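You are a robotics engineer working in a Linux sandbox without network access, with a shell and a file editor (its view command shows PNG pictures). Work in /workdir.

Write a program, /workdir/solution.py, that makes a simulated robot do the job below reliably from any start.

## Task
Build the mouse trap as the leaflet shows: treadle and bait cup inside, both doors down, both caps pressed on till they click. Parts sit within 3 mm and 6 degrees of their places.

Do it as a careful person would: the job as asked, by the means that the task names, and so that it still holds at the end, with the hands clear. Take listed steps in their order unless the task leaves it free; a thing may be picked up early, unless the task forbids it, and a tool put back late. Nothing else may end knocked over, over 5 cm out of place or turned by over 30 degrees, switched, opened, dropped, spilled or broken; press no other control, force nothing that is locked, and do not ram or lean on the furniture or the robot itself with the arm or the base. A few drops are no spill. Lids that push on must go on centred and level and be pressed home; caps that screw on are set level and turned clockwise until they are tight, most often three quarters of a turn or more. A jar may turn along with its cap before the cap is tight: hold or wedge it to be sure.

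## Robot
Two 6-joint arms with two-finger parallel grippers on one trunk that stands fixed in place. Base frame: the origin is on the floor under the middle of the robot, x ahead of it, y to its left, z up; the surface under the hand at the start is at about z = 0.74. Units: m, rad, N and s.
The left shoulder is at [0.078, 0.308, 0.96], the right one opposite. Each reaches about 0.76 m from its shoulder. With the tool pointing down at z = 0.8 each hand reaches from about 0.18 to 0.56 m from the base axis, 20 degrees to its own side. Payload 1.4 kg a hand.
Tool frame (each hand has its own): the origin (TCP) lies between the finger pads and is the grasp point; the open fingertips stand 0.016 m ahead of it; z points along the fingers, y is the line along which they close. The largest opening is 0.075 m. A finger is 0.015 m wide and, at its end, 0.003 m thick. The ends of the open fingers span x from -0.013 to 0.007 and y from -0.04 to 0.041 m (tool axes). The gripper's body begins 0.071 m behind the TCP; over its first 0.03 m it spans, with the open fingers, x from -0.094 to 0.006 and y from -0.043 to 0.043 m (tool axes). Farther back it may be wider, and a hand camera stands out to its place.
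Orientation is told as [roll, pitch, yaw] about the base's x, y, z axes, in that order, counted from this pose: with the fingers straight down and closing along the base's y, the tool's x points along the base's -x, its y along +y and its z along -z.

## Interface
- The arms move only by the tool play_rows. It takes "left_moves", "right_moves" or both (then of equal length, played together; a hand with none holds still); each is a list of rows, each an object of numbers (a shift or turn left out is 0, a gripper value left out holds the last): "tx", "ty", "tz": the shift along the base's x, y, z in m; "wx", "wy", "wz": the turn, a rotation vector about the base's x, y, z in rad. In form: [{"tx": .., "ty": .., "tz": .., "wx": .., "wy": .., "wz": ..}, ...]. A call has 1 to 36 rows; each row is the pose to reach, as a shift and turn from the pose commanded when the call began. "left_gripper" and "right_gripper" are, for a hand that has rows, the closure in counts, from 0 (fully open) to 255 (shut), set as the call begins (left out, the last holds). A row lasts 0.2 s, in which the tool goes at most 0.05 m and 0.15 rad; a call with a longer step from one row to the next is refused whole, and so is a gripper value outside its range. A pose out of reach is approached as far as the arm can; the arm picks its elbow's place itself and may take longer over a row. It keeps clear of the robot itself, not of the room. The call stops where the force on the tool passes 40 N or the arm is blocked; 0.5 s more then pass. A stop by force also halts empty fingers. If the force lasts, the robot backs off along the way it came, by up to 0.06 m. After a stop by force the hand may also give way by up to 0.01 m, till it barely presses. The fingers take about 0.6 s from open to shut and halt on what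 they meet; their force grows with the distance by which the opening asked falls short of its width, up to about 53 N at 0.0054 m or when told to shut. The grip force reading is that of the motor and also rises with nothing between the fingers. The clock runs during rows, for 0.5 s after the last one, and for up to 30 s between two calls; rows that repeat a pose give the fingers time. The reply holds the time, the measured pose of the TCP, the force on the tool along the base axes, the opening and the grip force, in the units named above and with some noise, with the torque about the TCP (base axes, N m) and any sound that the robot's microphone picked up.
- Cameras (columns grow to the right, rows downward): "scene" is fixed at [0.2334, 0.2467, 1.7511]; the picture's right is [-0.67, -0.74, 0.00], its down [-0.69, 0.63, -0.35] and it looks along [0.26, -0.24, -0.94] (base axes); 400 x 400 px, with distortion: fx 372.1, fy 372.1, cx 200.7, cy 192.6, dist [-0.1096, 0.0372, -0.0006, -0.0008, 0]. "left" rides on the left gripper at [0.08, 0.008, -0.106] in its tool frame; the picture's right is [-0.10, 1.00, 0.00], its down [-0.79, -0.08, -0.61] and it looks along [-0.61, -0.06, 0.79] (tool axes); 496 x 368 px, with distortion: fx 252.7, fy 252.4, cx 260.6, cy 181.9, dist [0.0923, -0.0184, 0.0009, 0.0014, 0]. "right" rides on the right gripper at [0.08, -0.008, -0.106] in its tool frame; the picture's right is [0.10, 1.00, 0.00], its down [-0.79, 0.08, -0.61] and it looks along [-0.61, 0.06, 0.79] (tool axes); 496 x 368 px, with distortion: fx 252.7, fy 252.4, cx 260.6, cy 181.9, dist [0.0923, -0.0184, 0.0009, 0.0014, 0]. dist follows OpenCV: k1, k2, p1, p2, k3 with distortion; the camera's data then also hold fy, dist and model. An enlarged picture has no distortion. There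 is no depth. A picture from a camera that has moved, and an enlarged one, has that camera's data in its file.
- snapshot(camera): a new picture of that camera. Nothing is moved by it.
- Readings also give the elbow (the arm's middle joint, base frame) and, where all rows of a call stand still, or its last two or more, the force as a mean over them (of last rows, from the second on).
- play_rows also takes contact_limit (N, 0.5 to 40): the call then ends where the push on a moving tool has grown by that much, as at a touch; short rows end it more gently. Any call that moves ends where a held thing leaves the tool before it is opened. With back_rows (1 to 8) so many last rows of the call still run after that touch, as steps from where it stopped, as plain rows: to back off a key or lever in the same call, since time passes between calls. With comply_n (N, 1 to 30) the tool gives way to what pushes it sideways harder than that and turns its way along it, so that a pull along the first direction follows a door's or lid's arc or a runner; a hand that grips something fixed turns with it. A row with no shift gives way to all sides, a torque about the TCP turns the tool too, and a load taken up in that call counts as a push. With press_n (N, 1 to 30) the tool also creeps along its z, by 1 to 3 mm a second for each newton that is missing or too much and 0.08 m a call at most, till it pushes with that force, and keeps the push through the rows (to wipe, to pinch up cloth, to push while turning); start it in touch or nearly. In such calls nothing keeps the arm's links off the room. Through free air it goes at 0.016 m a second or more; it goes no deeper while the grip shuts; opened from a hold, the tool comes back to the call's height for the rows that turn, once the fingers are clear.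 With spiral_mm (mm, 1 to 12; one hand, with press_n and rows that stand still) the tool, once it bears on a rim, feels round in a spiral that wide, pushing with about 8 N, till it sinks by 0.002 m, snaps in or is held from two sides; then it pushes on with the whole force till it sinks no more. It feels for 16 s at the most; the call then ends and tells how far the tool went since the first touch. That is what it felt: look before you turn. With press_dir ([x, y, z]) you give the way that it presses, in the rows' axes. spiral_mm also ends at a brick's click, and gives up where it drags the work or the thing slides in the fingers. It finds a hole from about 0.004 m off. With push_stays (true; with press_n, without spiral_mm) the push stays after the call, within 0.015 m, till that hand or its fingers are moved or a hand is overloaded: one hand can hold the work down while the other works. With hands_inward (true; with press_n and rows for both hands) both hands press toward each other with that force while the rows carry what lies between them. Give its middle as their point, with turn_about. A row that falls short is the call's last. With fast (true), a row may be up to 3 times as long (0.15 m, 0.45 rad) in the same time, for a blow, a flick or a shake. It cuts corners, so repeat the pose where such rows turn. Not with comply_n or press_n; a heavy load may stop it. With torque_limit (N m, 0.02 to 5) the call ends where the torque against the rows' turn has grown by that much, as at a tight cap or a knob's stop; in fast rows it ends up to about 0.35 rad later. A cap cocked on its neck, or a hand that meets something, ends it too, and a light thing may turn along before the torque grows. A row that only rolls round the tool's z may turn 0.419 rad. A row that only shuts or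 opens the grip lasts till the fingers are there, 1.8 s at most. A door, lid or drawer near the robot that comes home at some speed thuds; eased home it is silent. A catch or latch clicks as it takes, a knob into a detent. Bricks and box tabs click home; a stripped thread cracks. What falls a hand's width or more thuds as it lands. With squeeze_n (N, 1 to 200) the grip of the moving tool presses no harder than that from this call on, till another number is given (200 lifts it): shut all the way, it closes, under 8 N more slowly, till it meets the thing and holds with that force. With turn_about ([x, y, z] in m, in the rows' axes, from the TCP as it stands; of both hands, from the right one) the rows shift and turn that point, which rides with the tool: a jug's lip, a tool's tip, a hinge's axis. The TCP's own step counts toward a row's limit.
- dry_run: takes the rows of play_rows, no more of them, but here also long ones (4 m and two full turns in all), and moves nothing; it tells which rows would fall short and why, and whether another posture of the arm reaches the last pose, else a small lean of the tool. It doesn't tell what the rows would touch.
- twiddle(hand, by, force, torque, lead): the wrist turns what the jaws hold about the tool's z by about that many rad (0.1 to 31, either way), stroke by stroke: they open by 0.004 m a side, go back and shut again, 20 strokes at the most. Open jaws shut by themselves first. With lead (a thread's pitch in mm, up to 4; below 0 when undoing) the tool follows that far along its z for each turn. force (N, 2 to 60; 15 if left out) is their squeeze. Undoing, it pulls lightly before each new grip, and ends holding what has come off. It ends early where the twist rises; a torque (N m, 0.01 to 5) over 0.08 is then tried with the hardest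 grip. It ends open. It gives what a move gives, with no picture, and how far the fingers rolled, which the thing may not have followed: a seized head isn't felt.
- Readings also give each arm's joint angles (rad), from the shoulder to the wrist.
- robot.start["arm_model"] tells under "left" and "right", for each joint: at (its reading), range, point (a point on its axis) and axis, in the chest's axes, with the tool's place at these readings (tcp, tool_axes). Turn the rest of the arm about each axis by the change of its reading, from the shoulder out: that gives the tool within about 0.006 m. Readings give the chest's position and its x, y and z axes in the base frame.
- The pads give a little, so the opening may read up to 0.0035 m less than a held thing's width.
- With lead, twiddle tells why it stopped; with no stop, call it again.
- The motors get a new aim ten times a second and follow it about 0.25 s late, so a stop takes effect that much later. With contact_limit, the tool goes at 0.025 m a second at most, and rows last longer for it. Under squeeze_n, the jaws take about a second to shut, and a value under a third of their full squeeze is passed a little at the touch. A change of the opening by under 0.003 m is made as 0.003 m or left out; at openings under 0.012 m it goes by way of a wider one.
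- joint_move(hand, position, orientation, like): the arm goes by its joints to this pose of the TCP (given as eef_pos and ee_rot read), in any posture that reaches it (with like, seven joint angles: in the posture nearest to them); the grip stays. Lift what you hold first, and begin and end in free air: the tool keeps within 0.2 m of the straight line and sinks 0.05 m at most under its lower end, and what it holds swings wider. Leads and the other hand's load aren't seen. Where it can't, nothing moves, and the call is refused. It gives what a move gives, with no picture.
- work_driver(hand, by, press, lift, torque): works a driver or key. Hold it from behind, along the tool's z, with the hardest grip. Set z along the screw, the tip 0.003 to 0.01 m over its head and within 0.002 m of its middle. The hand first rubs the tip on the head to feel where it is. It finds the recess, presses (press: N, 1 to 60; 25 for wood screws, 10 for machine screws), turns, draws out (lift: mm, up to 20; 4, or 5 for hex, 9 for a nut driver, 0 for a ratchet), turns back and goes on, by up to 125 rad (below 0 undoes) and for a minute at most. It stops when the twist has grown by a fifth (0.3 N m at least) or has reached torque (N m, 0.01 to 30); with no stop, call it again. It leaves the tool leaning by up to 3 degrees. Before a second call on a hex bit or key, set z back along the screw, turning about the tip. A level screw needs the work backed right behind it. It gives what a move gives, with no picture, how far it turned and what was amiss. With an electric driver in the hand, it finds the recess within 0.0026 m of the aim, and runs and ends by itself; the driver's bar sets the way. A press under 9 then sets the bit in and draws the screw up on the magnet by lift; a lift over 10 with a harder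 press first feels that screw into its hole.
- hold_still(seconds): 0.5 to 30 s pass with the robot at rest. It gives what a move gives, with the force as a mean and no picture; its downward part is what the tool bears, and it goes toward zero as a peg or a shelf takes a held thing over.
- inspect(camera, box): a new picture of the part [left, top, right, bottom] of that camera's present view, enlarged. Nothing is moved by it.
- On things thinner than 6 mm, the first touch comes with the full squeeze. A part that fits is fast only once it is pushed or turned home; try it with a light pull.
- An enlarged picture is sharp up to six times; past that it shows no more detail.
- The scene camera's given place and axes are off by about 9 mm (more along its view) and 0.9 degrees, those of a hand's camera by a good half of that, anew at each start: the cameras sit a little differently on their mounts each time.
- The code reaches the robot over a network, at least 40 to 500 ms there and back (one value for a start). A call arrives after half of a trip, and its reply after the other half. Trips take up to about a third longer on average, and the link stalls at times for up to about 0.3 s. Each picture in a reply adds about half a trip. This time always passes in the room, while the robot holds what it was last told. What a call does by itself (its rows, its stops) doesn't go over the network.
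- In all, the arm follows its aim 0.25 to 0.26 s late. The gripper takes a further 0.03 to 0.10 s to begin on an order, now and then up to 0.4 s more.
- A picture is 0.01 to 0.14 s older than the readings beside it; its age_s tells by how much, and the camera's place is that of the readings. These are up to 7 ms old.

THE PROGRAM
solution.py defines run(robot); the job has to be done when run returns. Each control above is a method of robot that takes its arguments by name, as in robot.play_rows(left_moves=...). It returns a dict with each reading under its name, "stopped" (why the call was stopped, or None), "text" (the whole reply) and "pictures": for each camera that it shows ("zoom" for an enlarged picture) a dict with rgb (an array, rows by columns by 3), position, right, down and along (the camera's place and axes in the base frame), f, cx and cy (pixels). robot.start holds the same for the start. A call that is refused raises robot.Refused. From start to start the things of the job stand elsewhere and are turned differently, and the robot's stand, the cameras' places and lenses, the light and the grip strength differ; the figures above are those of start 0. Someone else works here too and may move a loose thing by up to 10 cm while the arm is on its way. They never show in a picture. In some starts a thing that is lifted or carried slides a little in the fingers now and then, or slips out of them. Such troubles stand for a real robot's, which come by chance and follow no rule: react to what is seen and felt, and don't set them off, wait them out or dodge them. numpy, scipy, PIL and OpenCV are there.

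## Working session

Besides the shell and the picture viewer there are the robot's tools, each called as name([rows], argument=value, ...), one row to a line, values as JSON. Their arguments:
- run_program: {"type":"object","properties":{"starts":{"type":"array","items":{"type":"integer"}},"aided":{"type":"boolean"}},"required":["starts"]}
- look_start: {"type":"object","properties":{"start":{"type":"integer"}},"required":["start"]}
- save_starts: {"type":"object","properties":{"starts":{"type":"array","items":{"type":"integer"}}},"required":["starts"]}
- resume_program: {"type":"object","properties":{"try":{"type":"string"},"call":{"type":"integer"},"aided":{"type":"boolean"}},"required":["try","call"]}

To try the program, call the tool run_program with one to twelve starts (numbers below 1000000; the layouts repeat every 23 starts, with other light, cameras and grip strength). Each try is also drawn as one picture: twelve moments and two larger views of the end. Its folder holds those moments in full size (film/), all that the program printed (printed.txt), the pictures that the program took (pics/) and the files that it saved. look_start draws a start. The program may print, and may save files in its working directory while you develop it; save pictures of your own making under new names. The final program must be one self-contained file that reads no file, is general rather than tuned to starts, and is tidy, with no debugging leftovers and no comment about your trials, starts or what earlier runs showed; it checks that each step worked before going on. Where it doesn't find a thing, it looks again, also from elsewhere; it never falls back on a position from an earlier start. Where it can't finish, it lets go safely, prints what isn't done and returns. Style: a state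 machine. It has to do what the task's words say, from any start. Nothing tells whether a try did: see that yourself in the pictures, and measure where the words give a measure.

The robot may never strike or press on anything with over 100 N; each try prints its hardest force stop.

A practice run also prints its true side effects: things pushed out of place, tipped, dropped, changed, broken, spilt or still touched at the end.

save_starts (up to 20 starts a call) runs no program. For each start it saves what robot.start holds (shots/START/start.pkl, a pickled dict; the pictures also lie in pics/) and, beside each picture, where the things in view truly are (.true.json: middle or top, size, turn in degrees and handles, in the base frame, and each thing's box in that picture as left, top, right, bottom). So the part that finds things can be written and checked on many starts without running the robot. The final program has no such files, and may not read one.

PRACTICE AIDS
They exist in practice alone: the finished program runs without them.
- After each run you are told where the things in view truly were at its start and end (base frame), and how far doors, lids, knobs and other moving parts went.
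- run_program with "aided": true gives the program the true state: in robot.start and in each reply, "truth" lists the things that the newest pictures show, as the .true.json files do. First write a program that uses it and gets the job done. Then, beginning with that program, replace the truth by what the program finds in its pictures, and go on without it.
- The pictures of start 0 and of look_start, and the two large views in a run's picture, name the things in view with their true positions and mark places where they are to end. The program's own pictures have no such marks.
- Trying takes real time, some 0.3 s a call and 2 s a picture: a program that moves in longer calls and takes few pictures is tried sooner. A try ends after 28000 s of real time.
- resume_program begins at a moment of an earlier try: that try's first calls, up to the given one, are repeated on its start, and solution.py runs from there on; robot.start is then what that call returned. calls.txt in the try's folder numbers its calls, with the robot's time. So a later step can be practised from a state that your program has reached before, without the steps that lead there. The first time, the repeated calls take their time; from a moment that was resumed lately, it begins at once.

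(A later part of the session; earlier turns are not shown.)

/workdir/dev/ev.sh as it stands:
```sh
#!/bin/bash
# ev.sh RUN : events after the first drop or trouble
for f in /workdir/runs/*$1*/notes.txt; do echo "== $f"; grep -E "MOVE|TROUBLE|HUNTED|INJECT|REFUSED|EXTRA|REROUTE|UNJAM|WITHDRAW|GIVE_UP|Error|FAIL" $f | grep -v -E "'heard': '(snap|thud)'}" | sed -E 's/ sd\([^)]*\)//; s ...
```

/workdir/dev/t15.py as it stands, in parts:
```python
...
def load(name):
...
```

View /workdir/dev/o.png

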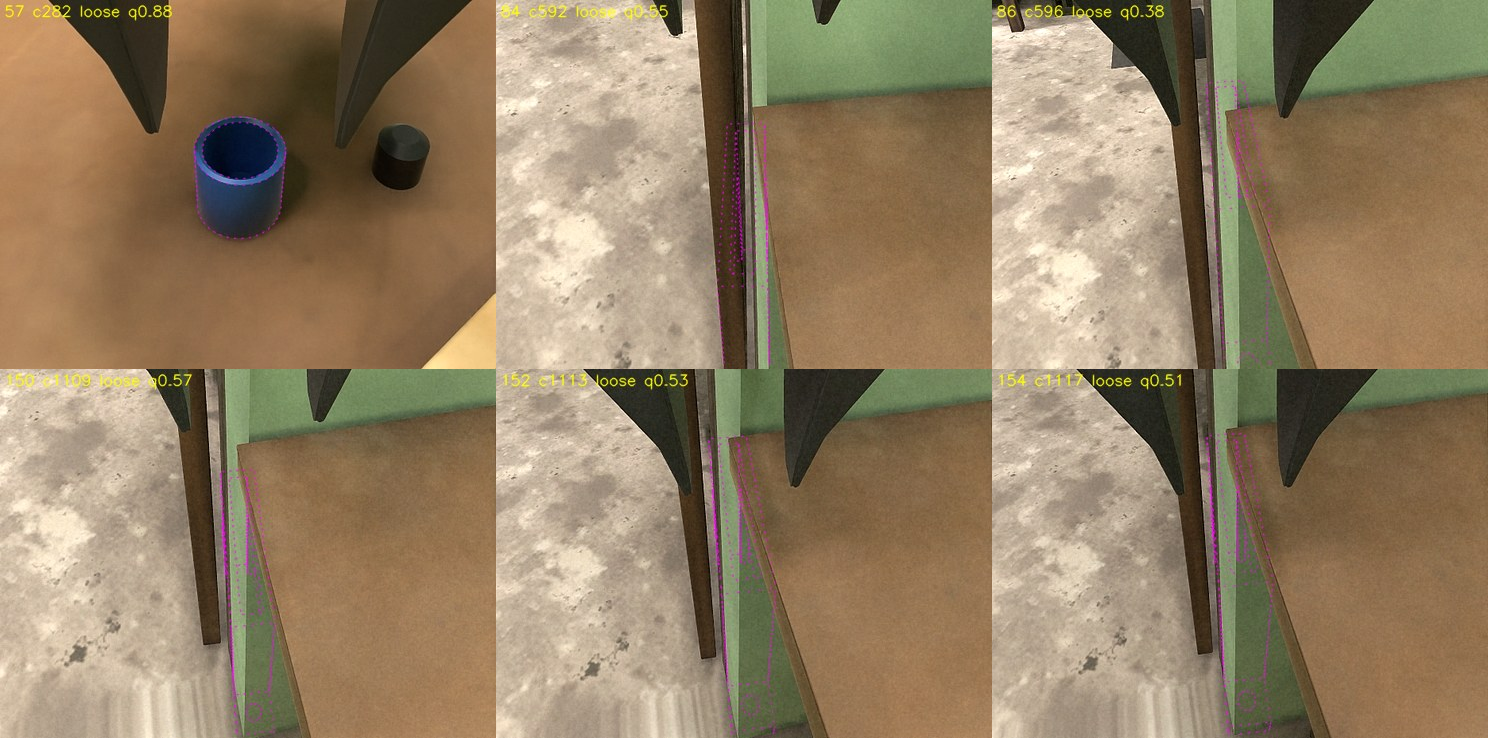

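```bash
cd /workdir/dev; grep -l "take_stock\|\.search(" *.py | tr '\n' ' '; ls sv | grep -E "^[0-9]+\.pkl" | tr '\n' ' '; python - <<'EOF'
import pickle
d=pickle.load(open('/workdir/dev/sv/21.pkl','rb'));print(d.keys())
EOF
./ev.sh 034_start82 1 | grep -v "cup\|treadle" | cut -c1-150; ./ev.sh 034_start69 | cut -c1-150;  ./ev.sh 034_start81 | cut -c1-150; ./ev.sh 034_start70 | grep -v "board #" | cut -c1-150
```

```text
t22.py t6.py trace.py wl.py 0.pkl 1.pkl 10.pkl 11.pkl 12.pkl 13.pkl 14.pkl 15.pkl 16.pkl 17.pkl 18.pkl 19.pkl 2.pkl 20.pkl 21.pkl 22.pkl 3.pkl 4.pkl 5.pkl 6.pkl 7.pkl 8.pkl 9.pkl dict_keys(['start', 'whole', 'tiles', 'q', 'hands', 'things'])
== /workdir/runs/034_start82/notes.txt
[60] MOVE board left 5 w6 0.5 0.4 [0.5237 0.1225] -> [0.4 0.025]
[210] MOVE guide left 12 w16 0.0 0.0 [0.3546 0.3218] -> seat
[253] MOVE guide left 24 w16 0.3 0.7 [0.4859 0.3752] -> seat
[305] MOVE tunnel left 29 w56 1.7 0.0 [0.625 0.3786] -> [0.55 0.375]
[323] REROUTE
[342] MOVE tunnel left 24 w56 0.5 0.5 [0.6002 0.3999] -> seat
[401] MOVE door right 12 w39 0.5 0.4 [ 0.5106 -0.2064] -> seat
[468] MOVE door right 36 w39 1.3 1.1 [ 0.5118 -0.263 ] -> seat
[491] board #144 q0.00 n0 FAIL
[491] TROUBLE the board is not seen
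[503] REROUTE
[507] board #146 q0.49 n2 FAIL
[507] TROUBLE the board is not seen
[518] REROUTE
[522] board #148 q0.96 n5 FAIL
[522] TROUBLE the board is not seen
[533] REROUTE
[555] board #151 q0.80 n28 FAIL
[567] board #152 q0.00 n0 FAIL
[579] board #153 q0.00 n0 FAIL
[589] HUNTED 1 door [(134, 0.72), (134, 0.72)] at [ 0.512 -0.264 0.744] up [0. 0. 1.] low 3.8
[589] MOVE door right 36 w12 1.8 2.9 [ 0.5116 -0.2638] -> seat
[650] MOVE handle right 12 w13 0.0 0.4 [ 0.3656 -0.2447] -> seat
[694] MOVE cap left 12 w15 0.6 0.0 [ 0.4247 -0.06 ] -> seat
[739] MOVE cap right 24 w15 0.7 0.2 [ 0.5948 -0.1159] -> seat
== /workdir/runs/034_start69/notes.txt
[1] EXTRA {'head pan, tilt': [0.141, 1.009]}
[2] EXTRA {'head pan, tilt': [0.141, 1.009]}
[13] EXTRA {'head pan, tilt': [0.141, 1.009]}
[14] EXTRA {'head pan, tilt': [0.141, 1.009]}
[16] EXTRA {'head pan, tilt': [0.141, 1.009]}
[18] EXTRA {'head pan, tilt': [0.141, 1.009]}
[20] EXTRA {'head pan, tilt': [0.141, 1.009]}
[22] EXTRA {'head pan, tilt': [0.141, 1.009]}
[24] EXTRA {'head pan, tilt': [0.141, 1.009]}
[26] EXTRA {'head pan, tilt': [0.141, 1.009]}
[28] EXTRA {'head pan, tilt': [0.141, 1.009]}
[31] EXTRA {'head pan, tilt': [0.141, 1.009]}
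[32] EXTRA {'head pan, tilt': [0.141, 1.009]}
[34] EXTRA {'head pan, tilt': [0.141, 1.009]}
[36] EXTRA {'head pan, tilt': [0.141, 1.009]}
[38] EXTRA {'head pan, tilt': [0.141, 1.009]}
[40] EXTRA {'head pan, tilt': [0.141, 1.009]}
[42] EXTRA {'head pan, tilt': [0.141, 1.009]}
[44] EXTRA {'head pan, tilt': [0.141, 1.009]}
[46] EXTRA {'head pan, tilt': [0.141, 1.009]}
[49] EXTRA {'head pan, tilt': [0.141, 1.009]}
[50] EXTRA {'head pan, tilt': [0.141, 1.009]}
[60] MOVE treadle left 12 w4 0.0 0.0 [0.3792 0.0139] -> [0.45 0.525]
[61] EXTRA {'head pan, tilt': [0.141, 1.009]}
[62] EXTRA {'head pan, tilt': [0.141, 1.009]}
[63] EXTRA {'head pan, tilt': [0.141, 1.009]}
[65] MOVE treadle left 12 w4 0.0 0.0 [0.3801 0.0133] -> [0.45 0.525]
[66] EXTRA {'head pan, tilt': [0.141, 1.009]}
[67] EXTRA {'head pan, tilt': [0.141, 1.009]}
[70] EXTRA {'head pan, tilt': [0.141, 1.009]}
[72] EXTRA {'head pan, tilt': [0.141, 1.009]}
[73] EXTRA {'head pan, tilt': [0.141, 1.009]}
[74] EXTRA {'head pan, tilt': [0.141, 1.009]}
[75] EXTRA {'head pan, tilt': [0.141, 1.009]}
[76] EXTRA {'head pan, tilt': [0.141, 1.009]}
[77] EXTRA {'head pan, tilt': [0.141, 1.009]}
[78] EXTRA {'head pan, tilt': [0.141, 1.009]}
[79] EXTRA {'head pan, tilt': [0.141, 1.009]}
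[80] EXTRA {'head pan, tilt': [0.141, 1.009]}
[82] EXTRA {'head pan, tilt': [0.141, 1.009]}
[83] EXTRA {'head pan, tilt': [0.141, 1.009]}
[84] EXTRA {'head pan, tilt': [0.141, 1.009]}
[86] EXTRA {'head pan, tilt': [0.141, 1.009]}
[87] EXTRA {'head pan, tilt': [0.141, 1.009]}
[88] EXTRA {'head pan, tilt': [0.141, 1.009]}
[89] EXTRA {'head pan, tilt': [0.141, 1.009]}
[90] EXTRA {'head pan, tilt': [0.141, 1.009]}
[91] EXTRA {'head pan, tilt': [0.141, 1.009]}
[92] EXTRA {'head pan, tilt': [0.141, 1.009]}
[93] EXTRA {'head pan, tilt': [0.141, 1.009]}
[94] EXTRA {'head pan, tilt': [0.141, 1.009]}
[95] EXTRA {'head pan, tilt': [0.141, 1.009]}
[96] EXTRA {'head pan, tilt': [0.141, 1.009]}
[97] EXTRA {'head pan, tilt': [0.141, 1.009]}
[99] MOVE board left 30 w6 0.3 0.4 [0.5282 0.0804] -> [ 0.375 -0.025]
[100] EXTRA {'head pan, tilt': [0.141, 1.009]}
[101] EXTRA {'head pan, tilt': [0.141, 1.009]}
[103] EXTRA {'head pan, tilt': [0.141, 1.009]}
[105] EXTRA {'head pan, tilt': [0.141, 1.009]}
[107] EXTRA {'head pan, tilt': [0.141, 1.009]}
[108] EXTRA {'head pan, tilt': [0.141, 1.009]}
[109] EXTRA {'head pan, tilt': [0.141, 1.009]}
[110] EXTRA {'head pan, tilt': [0.141, 1.009]}
[111] EXTRA {'head pan, tilt': [0.141, 1.009]}
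[112] EXTRA {'head pan, tilt': [0.141, 1.009]}
[113] EXTRA {'head pan, tilt': [0.141, 1.009]}
[114] EXTRA {'head pan, tilt': [0.141, 1.009]}
[115] EXTRA {'head pan, tilt': [0.141, 1.009]}
[117] EXTRA {'head pan, tilt': [0.141, 1.009]}
[118] EXTRA {'head pan, tilt': [0.141, 1.009]}
[120] EXTRA {'head pan, tilt': [0.141, 1.009]}
[121] EXTRA {'head pan, tilt': [0.141, 1.009]}
[122] EXTRA {'head pan, tilt': [0.141, 1.009]}
[123] EXTRA {'head pan, tilt': [0.141, 1.009]}
[124] EXTRA {'head pan, tilt': [0.141, 1.009]}
[125] EXTRA {'head pan, tilt': [0.141, 1.009]}
[126] EXTRA {'head pan, tilt': [0.141, 1.009]}
[127] EXTRA {'head pan, tilt': [0.141, 1.009]}
[128] EXTRA {'head pan, tilt': [0.141, 1.009]}
[129] EXTRA {'head pan, tilt': [0.141, 1.009]}
[130] EXTRA {'head pan, tilt': [0.141, 1.009]}
[131] EXTRA {'head pan, tilt': [0.141, 1.009]}
[132] MOVE treadle left 12 w4 0.0 0.0 [0.4482 0.5252] -> seat
[133] EXTRA {'head pan, tilt': [0.141, 1.009]}
[134] EXTRA {'head pan, tilt': [0.141, 1.009]}
[137] EXTRA {'head pan, tilt': [0.141, 1.009]}
[139] EXTRA {'head pan, tilt': [0.141, 1.009]}
[140] EXTRA {'head pan, tilt': [0.141, 1.009]}
[141] EXTRA {'head pan, tilt': [0.141, 1.009]}
[142] EXTRA {'head pan, tilt': [0.141, 1.009]}
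[143] EXTRA {'head pan, tilt': [0.141, 1.009]}
[144] EXTRA {'head pan, tilt': [0.141, 1.009]}
[145] EXTRA {'head pan, tilt': [0.141, 1.009]}
[146] EXTRA {'head pan, tilt': [0.141, 1.009]}
[147] EXTRA {'head pan, tilt': [0.141, 1.009]}
[149] EXTRA {'head pan, tilt': [0.141, 1.009]}
[150] EXTRA {'head pan, tilt': [0.141, 1.009]}
[153] EXTRA {'head pan, tilt': [0.141, 1.009]}
[156] EXTRA {'head pan, tilt': [0.141, 1.009]}
[159] EXTRA {'head pan, tilt': [0.141, 1.009]}
[162] EXTRA {'head pan, tilt': [0.141, 1.009]}
[163] EXTRA {'head pan, tilt': [0.141, 1.009]}
[164] EXTRA {'head pan, tilt': [0.141, 1.009]}
[165] EXTRA {'head pan, tilt': [0.141, 1.009]}
[166] EXTRA {'head pan, tilt': [0.141, 1.009]}
[169] EXTRA {'head pan, tilt': [0.141, 1.009]}
[170] EXTRA {'head pan, tilt': [0.141, 1.009]}
[171] EXTRA {'head pan, tilt': [0.141, 1.009]}
[174] EXTRA {'head pan, tilt': [0.141, 1.009]}
[174] MOVE cup right 12 w24 0.0 0.0 [ 0.4688 -0.0899] -> seat
[175] EXTRA {'head pan, tilt': [0.141, 1.009]}
[176] EXTRA {'head pan, tilt': [0.141, 1.009]}
[177] EXTRA {'head pan, tilt': [0.141, 1.009]}
[180] EXTRA {'head pan, tilt': [0.141, 1.009]}
[182] EXTRA {'head pan, tilt': [0.141, 1.009]}
[183] EXTRA {'head pan, tilt': [0.141, 1.009]}
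[184] EXTRA {'head pan, tilt': [0.141, 1.009]}
[185] EXTRA {'head pan, tilt': [0.141, 1.009]}
[186] EXTRA {'head pan, tilt': [0.141, 1.009]}
[187] EXTRA {'head pan, tilt': [0.141, 1.009]}
[188] EXTRA {'head pan, tilt': [0.141, 1.009]}
[189] EXTRA {'head pan, tilt': [0.141, 1.009]}
[190] EXTRA {'head pan, tilt': [0.141, 1.009]}
[192] EXTRA {'head pan, tilt': [0.141, 1.009]}
[195] EXTRA {'head pan, tilt': [0.141, 1.009]}
[198] EXTRA {'head pan, tilt': [0.141, 1.009]}
[201] EXTRA {'head pan, tilt': [0.141, 1.009]}
[204] EXTRA {'head pan, tilt': [0.141, 1.009]}
[205] EXTRA {'head pan, tilt': [0.141, 1.009]}
[206] EXTRA {'head pan, tilt': [0.141, 1.009]}
[207] EXTRA {'head pan, tilt': [0.141, 1.009]}
[210] EXTRA {'head pan, tilt': [0.141, 1.009]}
[211] EXTRA {'head pan, tilt': [0.141, 1.009]}
[212] EXTRA {'head pan, tilt': [0.141, 1.009]}
[215] EXTRA {'head pan, tilt': [0.141, 1.009]}
[215] MOVE guide left 12 w16 0.0 0.0 [0.4375 0.2579] -> seat
[216] EXTRA {'head pan, tilt': [0.141, 1.009]}
[217] EXTRA {'head pan, tilt': [0.141, 1.009]}
[218] EXTRA {'head pan, tilt': [0.141, 1.009]}
[221] EXTRA {'head pan, tilt': [0.141, 1.009]}
[223] EXTRA {'head pan, tilt': [0.141, 1.009]}
[224] EXTRA {'head pan, tilt': [0.141, 1.009]}
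[225] EXTRA {'head pan, tilt': [0.141, 1.009]}
[226] EXTRA {'head pan, tilt': [0.141, 1.009]}
[227] EXTRA {'head pan, tilt': [0.141, 1.009]}
[228] EXTRA {'head pan, tilt': [0.141, 1.009]}
[229] EXTRA {'head pan, tilt': [0.141, 1.009]}
[230] EXTRA {'head pan, tilt': [0.141, 1.009]}
[231] EXTRA {'head pan, tilt': [0.141, 1.009]}
[233] EXTRA {'head pan, tilt': [0.141, 1.009]}
[236] EXTRA {'head pan, tilt': [0.141, 1.009]}
[239] EXTRA {'head pan, tilt': [0.141, 1.009]}
[242] EXTRA {'head pan, tilt': [0.141, 1.009]}
[245] EXTRA {'head pan, tilt': [0.141, 1.009]}
[246] EXTRA {'head pan, tilt': [0.141, 1.009]}
[247] EXTRA {'head pan, tilt': [0.141, 1.009]}
[248] EXTRA {'head pan, tilt': [0.141, 1.009]}
[249] EXTRA {'head pan, tilt': [0.141, 1.009]}
[252] EXTRA {'head pan, tilt': [0.141, 1.009]}
[253] EXTRA {'head pan, tilt': [0.141, 1.009]}
[254] EXTRA {'head pan, tilt': [0.141, 1.009]}
[257] EXTRA {'head pan, tilt': [0.141, 1.009]}
[257] MOVE guide left 24 w16 0.2 0.5 [0.4179 0.3577] -> seat
[258] EXTRA {'head pan, tilt': [0.141, 1.009]}
[259] EXTRA {'head pan, tilt': [0.141, 1.009]}
[262] EXTRA {'head pan, tilt': [0.141, 1.009]}
[264] EXTRA {'head pan, tilt': [0.141, 1.009]}
[266] EXTRA {'head pan, tilt': [0.141, 1.009]}
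[267] EXTRA {'head pan, tilt': [0.141, 1.009]}
[268] EXTRA {'head pan, tilt': [0.141, 1.009]}
[269] EXTRA {'head pan, tilt': [0.141, 1.009]}
[270] EXTRA {'head pan, tilt': [0.141, 1.009]}
[271] EXTRA {'head pan, tilt': [0.141, 1.009]}
[272] EXTRA {'head pan, tilt': [0.141, 1.009]}
[273] EXTRA {'head pan, tilt': [0.141, 1.009]}
[274] EXTRA {'head pan, tilt': [0.141, 1.009]}
[276] EXTRA {'head pan, tilt': [0.141, 1.009]}
[276] TROUBLE the guide has slipped out of the fingers
[277] EXTRA {'head pan, tilt': [0.141, 1.009]}
[278] EXTRA {'head pan, tilt': [0.141, 1.009]}
[289] EXTRA {'head pan, tilt': [0.141, 1.009]}
[290] EXTRA {'head pan, tilt': [0.141, 1.009]}
[292] EXTRA {'head pan, tilt': [0.141, 1.009]}
[299] EXTRA {'head pan, tilt': [0.141, 1.009]}
[300] EXTRA {'head pan, tilt': [0.141, 1.009]}
[312] EXTRA {'head pan, tilt': [0.141, 1.009]}
[324] EXTRA {'head pan, tilt': [0.141, 1.009]}
[335] HUNTED 1 guide [(317, 0.72), (317, 0.72)] at [0.429 0.118 0.743] up [0. 0. 1.] low 3.1
[335] MOVE guide left 24 w16 0.2 0.5 [0.4293 0.1179] -> seat
[336] EXTRA {'head pan, tilt': [0.141, 1.009]}
[337] EXTRA {'head pan, tilt': [0.141, 1.009]}
[340] EXTRA {'head pan, tilt': [0.141, 1.009]}
[342] EXTRA {'head pan, tilt': [0.141, 1.009]}
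[344] EXTRA {'head pan, tilt': [0.141, 1.009]}
[345] EXTRA {'head pan, tilt': [0.141, 1.009]}
[346] EXTRA {'head pan, tilt': [0.141, 1.009]}
[347] EXTRA {'head pan, tilt': [0.141, 1.009]}
[348] EXTRA {'head pan, tilt': [0.141, 1.009]}
[349] EXTRA {'head pan, tilt': [0.141, 1.009]}
[350] EXTRA {'head pan, tilt': [0.141, 1.009]}
[351] EXTRA {'head pan, tilt': [0.141, 1.009]}
[352] EXTRA {'head pan, tilt': [0.141, 1.009]}
[354] EXTRA {'head pan, tilt': [0.141, 1.009]}
[357] EXTRA {'head pan, tilt': [0.141, 1.009]}
[360] EXTRA {'head pan, tilt': [0.141, 1.009]}
[363] EXTRA {'head pan, tilt': [0.141, 1.009]}
[366] EXTRA {'head pan, tilt': [0.141, 1.009]}
[367] EXTRA {'head pan, tilt': [0.141, 1.009]}
[368] EXTRA {'head pan, tilt': [0.141, 1.009]}
[369] EXTRA {'head pan, tilt': [0.141, 1.009]}
[370] EXTRA {'head pan, tilt': [0.141, 1.009]}
[372] UNJAM
[373] EXTRA {'head pan, tilt': [0.141, 1.009]}
[374] EXTRA {'head pan, tilt': [0.141, 1.009]}
[375] EXTRA {'head pan, tilt': [0.141, 1.009]}
[378] EXTRA {'head pan, tilt': [0.141, 1.009]}
[379] EXTRA {'head pan, tilt': [0.141, 1.009]}
[380] EXTRA {'head pan, tilt': [0.141, 1.009]}
[381] EXTRA {'head pan, tilt': [0.141, 1.009]}
[382] EXTRA {'head pan, tilt': [0.141, 1.009]}
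[385] EXTRA {'head pan, tilt': [0.141, 1.009]}
[386] EXTRA {'head pan, tilt': [0.141, 1.009]}
[387] EXTRA {'head pan, tilt': [0.141, 1.009]}
[390] EXTRA {'head pan, tilt': [0.141, 1.009]}
[391] EXTRA {'head pan, tilt': [0.141, 1.009]}
[392] EXTRA {'head pan, tilt': [0.141, 1.009]}
[400] MOVE tunnel left 12 w56 1.2 0.4 [0.5745 0.3129] -> seat
[401] EXTRA {'head pan, tilt': [0.141, 1.009]}
[402] EXTRA {'head pan, tilt': [0.141, 1.009]}
[403] EXTRA {'head pan, tilt': [0.141, 1.009]}
[406] EXTRA {'head pan, tilt': [0.141, 1.009]}
[408] EXTRA {'head pan, tilt': [0.141, 1.009]}
[409] EXTRA {'head pan, tilt': [0.141, 1.009]}
[410] EXTRA {'head pan, tilt': [0.141, 1.009]}
[411] EXTRA {'head pan, tilt': [0.141, 1.009]}
[412] EXTRA {'head pan, tilt': [0.141, 1.009]}
[413] EXTRA {'head pan, tilt': [0.141, 1.009]}
[414] EXTRA {'head pan, tilt': [0.141, 1.009]}
[415] EXTRA {'head pan, tilt': [0.141, 1.009]}
[416] EXTRA {'head pan, tilt': [0.141, 1.009]}
[418] EXTRA {'head pan, tilt': [0.141, 1.009]}
[421] EXTRA {'head pan, tilt': [0.141, 1.009]}
[424] EXTRA {'head pan, tilt': [0.141, 1.009]}
[427] EXTRA {'head pan, tilt': [0.141, 1.009]}
[430] EXTRA {'head pan, tilt': [0.141, 1.009]}
[431] EXTRA {'head pan, tilt': [0.141, 1.009]}
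[432] EXTRA {'head pan, tilt': [0.141, 1.009]}
[433] EXTRA {'head pan, tilt': [0.141, 1.009]}
[434] EXTRA {'head pan, tilt': [0.141, 1.009]}
[435] EXTRA {'head pan, tilt': [0.141, 1.009]}
[436] EXTRA {'head pan, tilt': [0.141, 1.009]}
[437] EXTRA {'head pan, tilt': [0.141, 1.009]}
[438] EXTRA {'head pan, tilt': [0.141, 1.009]}
[439] EXTRA {'head pan, tilt': [0.141, 1.009]}
[440] EXTRA {'head pan, tilt': [0.141, 1.009]}
[441] EXTRA {'head pan, tilt': [0.141, 1.009]}
[442] EXTRA {'head pan, tilt': [0.141, 1.009]}
[443] EXTRA {'head pan, tilt': [0.141, 1.009]}
[444] EXTRA {'head pan, tilt': [0.141, 1.009]}
[445] EXTRA {'head pan, tilt': [0.141, 1.009]}
[446] EXTRA {'head pan, tilt': [0.141, 1.009]}
[447] EXTRA {'head pan, tilt': [0.141, 1.009]}
[448] EXTRA {'head pan, tilt': [0.141, 1.009]}
[449] EXTRA {'head pan, tilt': [0.141, 1.009]}
[452] EXTRA {'head pan, tilt': [0.141, 1.009]}
[453] EXTRA {'head pan, tilt': [0.141, 1.009]}
[454] EXTRA {'head pan, tilt': [0.141, 1.009]}
[457] EXTRA {'head pan, tilt': [0.141, 1.009]}
[457] MOVE door right 0 w39 1.6 0.4 [ 0.5488 -0.2768] -> seat
[458] EXTRA {'head pan, tilt': [0.141, 1.009]}
[459] EXTRA {'head pan, tilt': [0.141, 1.009]}
[460] EXTRA {'head pan, tilt': [0.141, 1.009]}
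[463] EXTRA {'head pan, tilt': [0.141, 1.009]}
[465] EXTRA {'head pan, tilt': [0.141, 1.009]}
[467] EXTRA {'head pan, tilt': [0.141, 1.009]}
[468] EXTRA {'head pan, tilt': [0.141, 1.009]}
[469] EXTRA {'head pan, tilt': [0.141, 1.009]}
[470] EXTRA {'head pan, tilt': [0.141, 1.009]}
[471] EXTRA {'head pan, tilt': [0.141, 1.009]}
[472] EXTRA {'head pan, tilt': [0.141, 1.009]}
[473] EXTRA {'head pan, tilt': [0.141, 1.009]}
[474] EXTRA {'head pan, tilt': [0.141, 1.009]}
[475] EXTRA {'head pan, tilt': [0.141, 1.009]}
[476] EXTRA {'head pan, tilt': [0.141, 1.009]}
[477] EXTRA {'head pan, tilt': [0.141, 1.009]}
[478] EXTRA {'head pan, tilt': [0.141, 1.009]}
[480] EXTRA {'head pan, tilt': [0.141, 1.009]}
[481] EXTRA {'head pan, tilt': [0.141, 1.009]}
[484] EXTRA {'head pan, tilt': [0.141, 1.009]}
[487] EXTRA {'head pan, tilt': [0.141, 1.009]}
[490] EXTRA {'head pan, tilt': [0.141, 1.009]}
[493] EXTRA {'head pan, tilt': [0.141, 1.009]}
[494] EXTRA {'head pan, tilt': [0.141, 1.009]}
[495] EXTRA {'head pan, tilt': [0.141, 1.009]}
[496] EXTRA {'head pan, tilt': [0.141, 1.009]}
[497] EXTRA {'head pan, tilt': [0.141, 1.009]}
[498] EXTRA {'head pan, tilt': [0.141, 1.009]}
[499] EXTRA {'head pan, tilt': [0.141, 1.009]}
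[500] EXTRA {'head pan, tilt': [0.141, 1.009]}
[501] EXTRA {'head pan, tilt': [0.141, 1.009]}
[502] EXTRA {'head pan, tilt': [0.141, 1.009]}
[503] EXTRA {'head pan, tilt': [0.141, 1.009]}
[504] EXTRA {'head pan, tilt': [0.141, 1.009]}
[505] EXTRA {'head pan, tilt': [0.141, 1.009]}
[506] EXTRA {'head pan, tilt': [0.141, 1.009]}
[507] EXTRA {'head pan, tilt': [0.141, 1.009]}
[508] EXTRA {'head pan, tilt': [0.141, 1.009]}
[509] EXTRA {'head pan, tilt': [0.141, 1.009]}
[510] EXTRA {'head pan, tilt': [0.141, 1.009]}
[511] EXTRA {'head pan, tilt': [0.141, 1.009]}
[512] EXTRA {'head pan, tilt': [0.141, 1.009]}
[515] EXTRA {'head pan, tilt': [0.141, 1.009]}
[516] EXTRA {'head pan, tilt': [0.141, 1.009]}
[517] EXTRA {'head pan, tilt': [0.141, 1.009]}
[520] EXTRA {'head pan, tilt': [0.141, 1.009]}
[520] MOVE door right 36 w39 1.8 0.6 [ 0.5513 -0.2206] -> seat
[521] EXTRA {'head pan, tilt': [0.141, 1.009]}
[522] EXTRA {'head pan, tilt': [0.141, 1.009]}
[525] EXTRA {'head pan, tilt': [0.141, 1.009]}
[527] EXTRA {'head pan, tilt': [0.141, 1.009]}
[529] EXTRA {'head pan, tilt': [0.141, 1.009]}
[530] EXTRA {'head pan, tilt': [0.141, 1.009]}
[531] EXTRA {'head pan, tilt': [0.141, 1.009]}
[532] EXTRA {'head pan, tilt': [0.141, 1.009]}
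[533] EXTRA {'head pan, tilt': [0.141, 1.009]}
[534] EXTRA {'head pan, tilt': [0.141, 1.009]}
[535] EXTRA {'head pan, tilt': [0.141, 1.009]}
[536] EXTRA {'head pan, tilt': [0.141, 1.009]}
[537] EXTRA {'head pan, tilt': [0.141, 1.009]}
[538] EXTRA {'head pan, tilt': [0.141, 1.009]}
[539] EXTRA {'head pan, tilt': [0.141, 1.009]}
[540] EXTRA {'head pan, tilt': [0.141, 1.009]}
[542] EXTRA {'head pan, tilt': [0.141, 1.009]}
[543] board #151 q0.78 n7 FAIL
[543] TROUBLE the board is not seen
[544] EXTRA {'head pan, tilt': [0.141, 1.009]}
[545] EXTRA {'head pan, tilt': [0.141, 1.009]}
[546] EXTRA {'head pan, tilt': [0.141, 1.009]}
[547] EXTRA {'head pan, tilt': [0.141, 1.009]}
[557] REROUTE
[559] EXTRA {'head pan, tilt': [0.141, 1.009]}
[560] EXTRA {'head pan, tilt': [0.141, 1.009]}
[562] EXTRA {'head pan, tilt': [0.141, 1.009]}
[563] EXTRA {'head pan, tilt': [0.141, 1.009]}
[564] EXTRA {'head pan, tilt': [0.141, 1.009]}
[565] EXTRA {'head pan, tilt': [0.141, 1.009]}
[566] EXTRA {'head pan, tilt': [0.141, 1.009]}
[567] EXTRA {'head pan, tilt': [0.141, 1.009]}
[568] EXTRA {'head pan, tilt': [0.141, 1.009]}
[569] EXTRA {'head pan, tilt': [0.141, 1.009]}
[570] EXTRA {'head pan, tilt': [0.141, 1.009]}
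[571] EXTRA {'head pan, tilt': [0.141, 1.009]}
[572] EXTRA {'head pan, tilt': [0.141, 1.009]}
[573] EXTRA {'head pan, tilt': [0.141, 1.009]}
[574] EXTRA {'head pan, tilt': [0.141, 1.009]}
[575] EXTRA {'head pan, tilt': [0.141, 1.009]}
[577] EXTRA {'head pan, tilt': [0.141, 1.009]}
[578] EXTRA {'head pan, tilt': [0.141, 1.009]}
[581] EXTRA {'head pan, tilt': [0.141, 1.009]}
[584] EXTRA {'head pan, tilt': [0.141, 1.009]}
[586] REROUTE
[588] EXTRA {'head pan, tilt': [0.141, 1.009]}
[591] EXTRA {'head pan, tilt': [0.141, 1.009]}
[594] EXTRA {'head pan, tilt': [0.141, 1.009]}
[597] EXTRA {'head pan, tilt': [0.141, 1.009]}
[600] EXTRA {'head pan, tilt': [0.141, 1.009]}
[603] EXTRA {'head pan, tilt': [0.141, 1.009]}
[606] EXTRA {'head pan, tilt': [0.141, 1.009]}
[609] EXTRA {'head pan, tilt': [0.141, 1.009]}
[610] EXTRA {'head pan, tilt': [0.141, 1.009]}
[611] EXTRA {'head pan, tilt': [0.141, 1.009]}
[612] EXTRA {'head pan, tilt': [0.141, 1.009]}
[614] UNJAM
[615] EXTRA {'head pan, tilt': [0.141, 1.009]}
[616] EXTRA {'head pan, tilt': [0.141, 1.009]}
[617] EXTRA {'head pan, tilt': [0.141, 1.009]}
[620] EXTRA {'head pan, tilt': [0.141, 1.009]}
[621] EXTRA {'head pan, tilt': [0.141, 1.009]}
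[622] EXTRA {'head pan, tilt': [0.141, 1.009]}
[623] EXTRA {'head pan, tilt': [0.141, 1.009]}
[624] EXTRA {'head pan, tilt': [0.141, 1.009]}
[625] EXTRA {'head pan, tilt': [0.141, 1.009]}
[626] EXTRA {'head pan, tilt': [0.141, 1.009]}
[627] EXTRA {'head pan, tilt': [0.141, 1.009]}
[628] EXTRA {'head pan, tilt': [0.141, 1.009]}
[629] EXTRA {'head pan, tilt': [0.141, 1.009]}
[630] EXTRA {'head pan, tilt': [0.141, 1.009]}
[631] EXTRA {'head pan, tilt': [0.141, 1.009]}
[632] EXTRA {'head pan, tilt': [0.141, 1.009]}
[633] EXTRA {'head pan, tilt': [0.141, 1.009]}
[634] EXTRA {'head pan, tilt': [0.141, 1.009]}
[635] EXTRA {'head pan, tilt': [0.141, 1.009]}
[636] EXTRA {'head pan, tilt': [0.141, 1.009]}
[637] EXTRA {'head pan, tilt': [0.141, 1.009]}
[638] EXTRA {'head pan, tilt': [0.141, 1.009]}
[639] EXTRA {'head pan, tilt': [0.141, 1.009]}
[642] EXTRA {'head pan, tilt': [0.141, 1.009]}
[643] EXTRA {'head pan, tilt': [0.141, 1.009]}
[644] EXTRA {'head pan, tilt': [0.141, 1.009]}
[647] EXTRA {'head pan, tilt': [0.141, 1.009]}
[647] MOVE handle right 12 w13 0.0 0.0 [ 0.4187 -0.3024] -> seat
[648] EXTRA {'head pan, tilt': [0.141, 1.009]}
[649] EXTRA {'head pan, tilt': [0.141, 1.009]}
[650] EXTRA {'head pan, tilt': [0.141, 1.009]}
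[653] EXTRA {'head pan, tilt': [0.141, 1.009]}
[655] EXTRA {'head pan, tilt': [0.141, 1.009]}
[657] EXTRA {'head pan, tilt': [0.141, 1.009]}
[658] EXTRA {'head pan, tilt': [0.141, 1.009]}
[659] EXTRA {'head pan, tilt': [0.141, 1.009]}
[660] EXTRA {'head pan, tilt': [0.141, 1.009]}
[661] EXTRA {'head pan, tilt': [0.141, 1.009]}
[662] EXTRA {'head pan, tilt': [0.141, 1.009]}
[663] EXTRA {'head pan, tilt': [0.141, 1.009]}
[664] EXTRA {'head pan, tilt': [0.141, 1.009]}
[665] EXTRA {'head pan, tilt': [0.141, 1.009]}
[667] EXTRA {'head pan, tilt': [0.141, 1.009]}
[670] EXTRA {'head pan, tilt': [0.141, 1.009]}
[673] EXTRA {'head pan, tilt': [0.141, 1.009]}
[676] EXTRA {'head pan, tilt': [0.141, 1.009]}
[679] EXTRA {'head pan, tilt': [0.141, 1.009]}
[680] EXTRA {'head pan, tilt': [0.141, 1.009]}
[681] EXTRA {'head pan, tilt': [0.141, 1.009]}
[682] EXTRA {'head pan, tilt': [0.141, 1.009]}
[683] EXTRA {'head pan, tilt': [0.141, 1.009]}
[684] EXTRA {'head pan, tilt': [0.141, 1.009]}
[687] EXTRA {'head pan, tilt': [0.141, 1.009]}
[688] EXTRA {'head pan, tilt': [0.141, 1.009]}
[689] EXTRA {'head pan, tilt': [0.141, 1.009]}
[692] EXTRA {'head pan, tilt': [0.141, 1.009]}
[692] MOVE cap right 12 w15 0.0 0.0 [ 0.516 -0.1519] -> seat
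[693] EXTRA {'head pan, tilt': [0.141, 1.009]}
[694] EXTRA {'head pan, tilt': [0.141, 1.009]}
[697] EXTRA {'head pan, tilt': [0.141, 1.009]}
[699] EXTRA {'head pan, tilt': [0.141, 1.009]}
[701] EXTRA {'head pan, tilt': [0.141, 1.009]}
[702] EXTRA {'head pan, tilt': [0.141, 1.009]}
[703] EXTRA {'head pan, tilt': [0.141, 1.009]}
[704] EXTRA {'head pan, tilt': [0.141, 1.009]}
[705] EXTRA {'head pan, tilt': [0.141, 1.009]}
[706] EXTRA {'head pan, tilt': [0.141, 1.009]}
[707] EXTRA {'head pan, tilt': [0.141, 1.009]}
[708] EXTRA {'head pan, tilt': [0.141, 1.009]}
[709] EXTRA {'head pan, tilt': [0.141, 1.009]}
[711] EXTRA {'head pan, tilt': [0.141, 1.009]}
[714] EXTRA {'head pan, tilt': [0.141, 1.009]}
[717] EXTRA {'head pan, tilt': [0.141, 1.009]}
[720] EXTRA {'head pan, tilt': [0.141, 1.009]}
[723] EXTRA {'head pan, tilt': [0.141, 1.009]}
[724] EXTRA {'head pan, tilt': [0.141, 1.009]}
[725] EXTRA {'head pan, tilt': [0.141, 1.009]}
[726] EXTRA {'head pan, tilt': [0.141, 1.009]}
[730] EXTRA {'head pan, tilt': [0.141, 1.009]}
[731] EXTRA {'head pan, tilt': [0.141, 1.009]}
[732] EXTRA {'head pan, tilt': [0.141, 1.009]}
[733] EXTRA {'head pan, tilt': [0.141, 1.009]}
[734] EXTRA {'head pan, tilt': [0.141, 1.009]}
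[735] EXTRA {'head pan, tilt': [0.141, 1.009]}
[738] EXTRA {'head pan, tilt': [0.141, 1.009]}
[738] MOVE cap right 24 w15 0.2 0.2 [ 0.5605 -0.0997] -> seat
[739] EXTRA {'head pan, tilt': [0.141, 1.009]}
[740] EXTRA {'head pan, tilt': [0.141, 1.009]}
[743] EXTRA {'head pan, tilt': [0.141, 1.009]}
[745] EXTRA {'head pan, tilt': [0.141, 1.009]}
[747] EXTRA {'head pan, tilt': [0.141, 1.009]}
[748] EXTRA {'head pan, tilt': [0.141, 1.009]}
[749] EXTRA {'head pan, tilt': [0.141, 1.009]}
[750] EXTRA {'head pan, tilt': [0.141, 1.009]}
[751] EXTRA {'head pan, tilt': [0.141, 1.009]}
[752] EXTRA {'head pan, tilt': [0.141, 1.009]}
[753] EXTRA {'head pan, tilt': [0.141, 1.009]}
[754] EXTRA {'head pan, tilt': [0.141, 1.009]}
[755] EXTRA {'head pan, tilt': [0.141, 1.009]}
[757] EXTRA {'head pan, tilt': [0.141, 1.009]}
[760] EXTRA {'head pan, tilt': [0.141, 1.009]}
[763] EXTRA {'head pan, tilt': [0.141, 1.009]}
[766] EXTRA {'head pan, tilt': [0.141, 1.009]}
[769] EXTRA {'head pan, tilt': [0.141, 1.009]}
[770] EXTRA {'head pan, tilt': [0.141, 1.009]}
[771] EXTRA {'head pan, tilt': [0.141, 1.009]}
[772] EXTRA {'head pan, tilt': [0.141, 1.009]}
[775] EXTRA {'head pan, tilt': [0.141, 1.009]}
[777] EXTRA {'head pan, tilt': [0.141, 1.009]}
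[778] EXTRA {'head pan, tilt': [0.141, 1.009]}
[779] EXTRA {'head pan, tilt': [0.141, 1.009]}
[780] EXTRA {'head pan, tilt': [0.141, 1.009]}
[781] EXTRA {'head pan, tilt': [0.141, 1.009]}
[784] EXTRA {'head pan, tilt': [0.141, 1.009]}
[785] EXTRA {'head pan, tilt': [0.141, 1.009]}
[795] built door #241 q0.00 n0 FAIL
[802] EXTRA {'head pan, tilt': [0.141, 1.009]}
[805] EXTRA {'head pan, tilt': [0.141, 1.009]}
== /workdir/runs/034_start81/notes.txt
[461] UNJAM
[472] UNJAM
[518] UNJAM
[523] REROUTE
[541] UNJAM
[557] UNJAM
[600] UNJAM
[613] UNJAM
[658] UNJAM
[690] UNJAM
[704] UNJAM
[746] UNJAM
[757] UNJAM
[779] UNJAM
[779] TROUBLE the tunnel does not go into its place
[793] REROUTE
[811] UNJAM
[827] UNJAM
[874] UNJAM
[896] UNJAM
[906] UNJAM
[919] UNJAM
[929] UNJAM
[931] REROUTE
[947] MOVE tunnel left 24 w56 0.5 1.2 [0.5109 0.1991] -> seat
[1006] MOVE door right 24 w12 1.1 1.1 [ 0.5586 -0.2623] -> seat
== /workdir/runs/034_start70/notes.txt
[186] TROUBLE the treadle has slipped out of the fingers
[240] HUNTED 1 treadle [(333, 0.74), (333, 0.74)] at [0.524 0.186 0.74 ] up [ 0.02 -0.01 1. ] low -1.2
[240] MOVE treadle left 24 w22 1.9 0.6 [0.5244 0.1865] -> seat
[283] MOVE cup left 12 w24 0.0 0.0 [0.5124 0.3916] -> seat
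[302] TROUBLE the arm was stopped
[303] TROUBLE the cup has slipped out of the fingers
[360] HUNTED 2 cup [(122, 0.6), (122, 0.61)] at [0.514 0.292 0.749] up [1. 0.01 0.02] low -2.7
[360] MOVE cup left 40 w24 0.8 0.4 [0.5137 0.292 ] -> [0.45 0.525]
[395] MOVE cup left 12 w24 0.0 0.0 [0.4495 0.5273] -> seat
[412] TROUBLE the cup has slipped out of the fingers
[469] HUNTED 3 cup [(159, 0.88), (159, 0.88)] at [0.417 0.234 0.741] up [-0. 0.01 1. ] low 1.4
[469] MOVE cup left 15 w24 1.6 0.5 [0.4167 0.2343] -> seat
[490] TROUBLE the cup has slipped out of the fingers
[547] HUNTED 4 cup [(153, 0.83), (152, 0.83)] at [0.407 0.205 0.743] up [0.04 0.01 1. ] low 2.8
[547] MOVE cup left 12 w24 0.0 0.0 [0.4068 0.2052] -> seat
[589] MOVE guide left 12 w16 0.0 0.0 [0.4002 0.3698] -> seat
[706] REROUTE
[724] MOVE tunnel left 12 w56 0.4 0.7 [0.5479 0.3765] -> seat
[789] MOVE door right 24 w12 1.2 1.1 [ 0.5768 -0.2999] -> seat
[934] TROUBLE the handle has slipped out of the fingers
[987] HUNTED 5 handle [(295, 0.8), (295, 0.8)] at [ 0.419 -0.336 0.738] up [ 0.02 -0. 1. ] low -2.7
[987] MOVE handle right 12 w13 0.1 0.1 [ 0.4193 -0.3362] -> seat
[1031] MOVE cap right 12 w15 0.0 0.0 [ 0.4501 -0.174 ] -> seat
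```

```bash
cd /workdir; wc -l src/*.py; ls dev; cat dev/build.sh; cat dev/ev.sh; cat dev/w.sh
```

```text
   177 src/a_geo.py
   325 src/b_shape.py
   267 src/c_vis.py
   256 src/d_rig.py
   196 src/e_kinds.py
   275 src/f_find.py
   169 src/g_world.py
   482 src/h_plan.py
   220 src/i_eyes.py
   570 src/j_job.py
  2937 total
a.txt
b.txt
build.sh
cal.pkl
cl.py
col.py
dbg.py
ed.py
ev.sh
fr.py
hook.py
inject.py
lay.png
lay.py
lib.py
mos.py
n.sh
o.png
o2.png
old
ov.py
p.py
p1.py
pics.py
pm.py
prep.py
rp.py
sh.py
st.py
sv
t1.py
t10.py
t11.py
t12.py
t13.py
t14.py
t15.py
t16.py
t17.py
t18.py
t19.py
t2.py
t20.py
t21.py
t22.py
t23.py
t24.py
t25.py
t26.py
t3.py
t4.py
t5.py
t6.py
t7.py
t8.py
t9.py
trace.py
w.sh
wl.py
x1.py
x2.py
x3.py
x4.py
x5.py
x_drag.py
x_fr.py
x_gl.py
x_look.py
x_pivot.py
x_tun.py
xh.py
#!/bin/bash
# build.sh final | dev | <experiment file>
cd /workdir
case "$1" in
 final) cat src/*.py > solution.py;;
 dev) cat src/*.py dev/hook.py dev/trace.py > solution.py;;
 drop) (cat src/*.py dev/hook.py dev/trace.py dev/inject.py; echo "_KINDS='$2'.split(','); _COUNT=$3; _SALT=${4:-0}; _STATES='${5:-carry,set_down}'.split(','); _CHANCE=0.6") > solution.py;;
 *) cat src/*.py "$1" dev/hook.py > solution.py;;
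esac
python -c "import ast;ast.parse(open('solution.py').read())" && wc -l solution.py
#!/bin/bash
# ev.sh RUN : events after the first drop or trouble
for f in /workdir/runs/*$1*/notes.txt; do echo "== $f"; grep -E "MOVE|TROUBLE|HUNTED|INJECT|REFUSED|EXTRA|REROUTE|UNJAM|WITHDRAW|GIVE_UP|Error|FAIL" $f | grep -v -E "'heard': '(snap|thud)'}" | sed -E 's/ sd\([^)]*\)//; s/ cpu [0-9]+//; s/ d\([^)]*\)//; s/ [0-9]+s\]/]/; s/np\.str_//g; s/ lean / /; s/ cost//; s/  +/ /g; s/\), \([0-9]+, [0-9.]+\), \([0-9]+, [0-9.]+\)\]/)]/' | awk -v all=${2:-0} '{ if ($2!="MOVE" || hot>0 || all) print; if ($2!="MOVE") hot=2; else hot-- }' | cut -c1-150; done
w () 
{ 
    sed -E 's/ sd\([^)]*\)//; s/ cpu [0-9]+//' runs/$1/notes.txt | awk -F'[][ ]' -v a=$2 -v b=$3 '$2>=a && $2<=b' | cut -c1-170
}
cd /workdir; w $@
```

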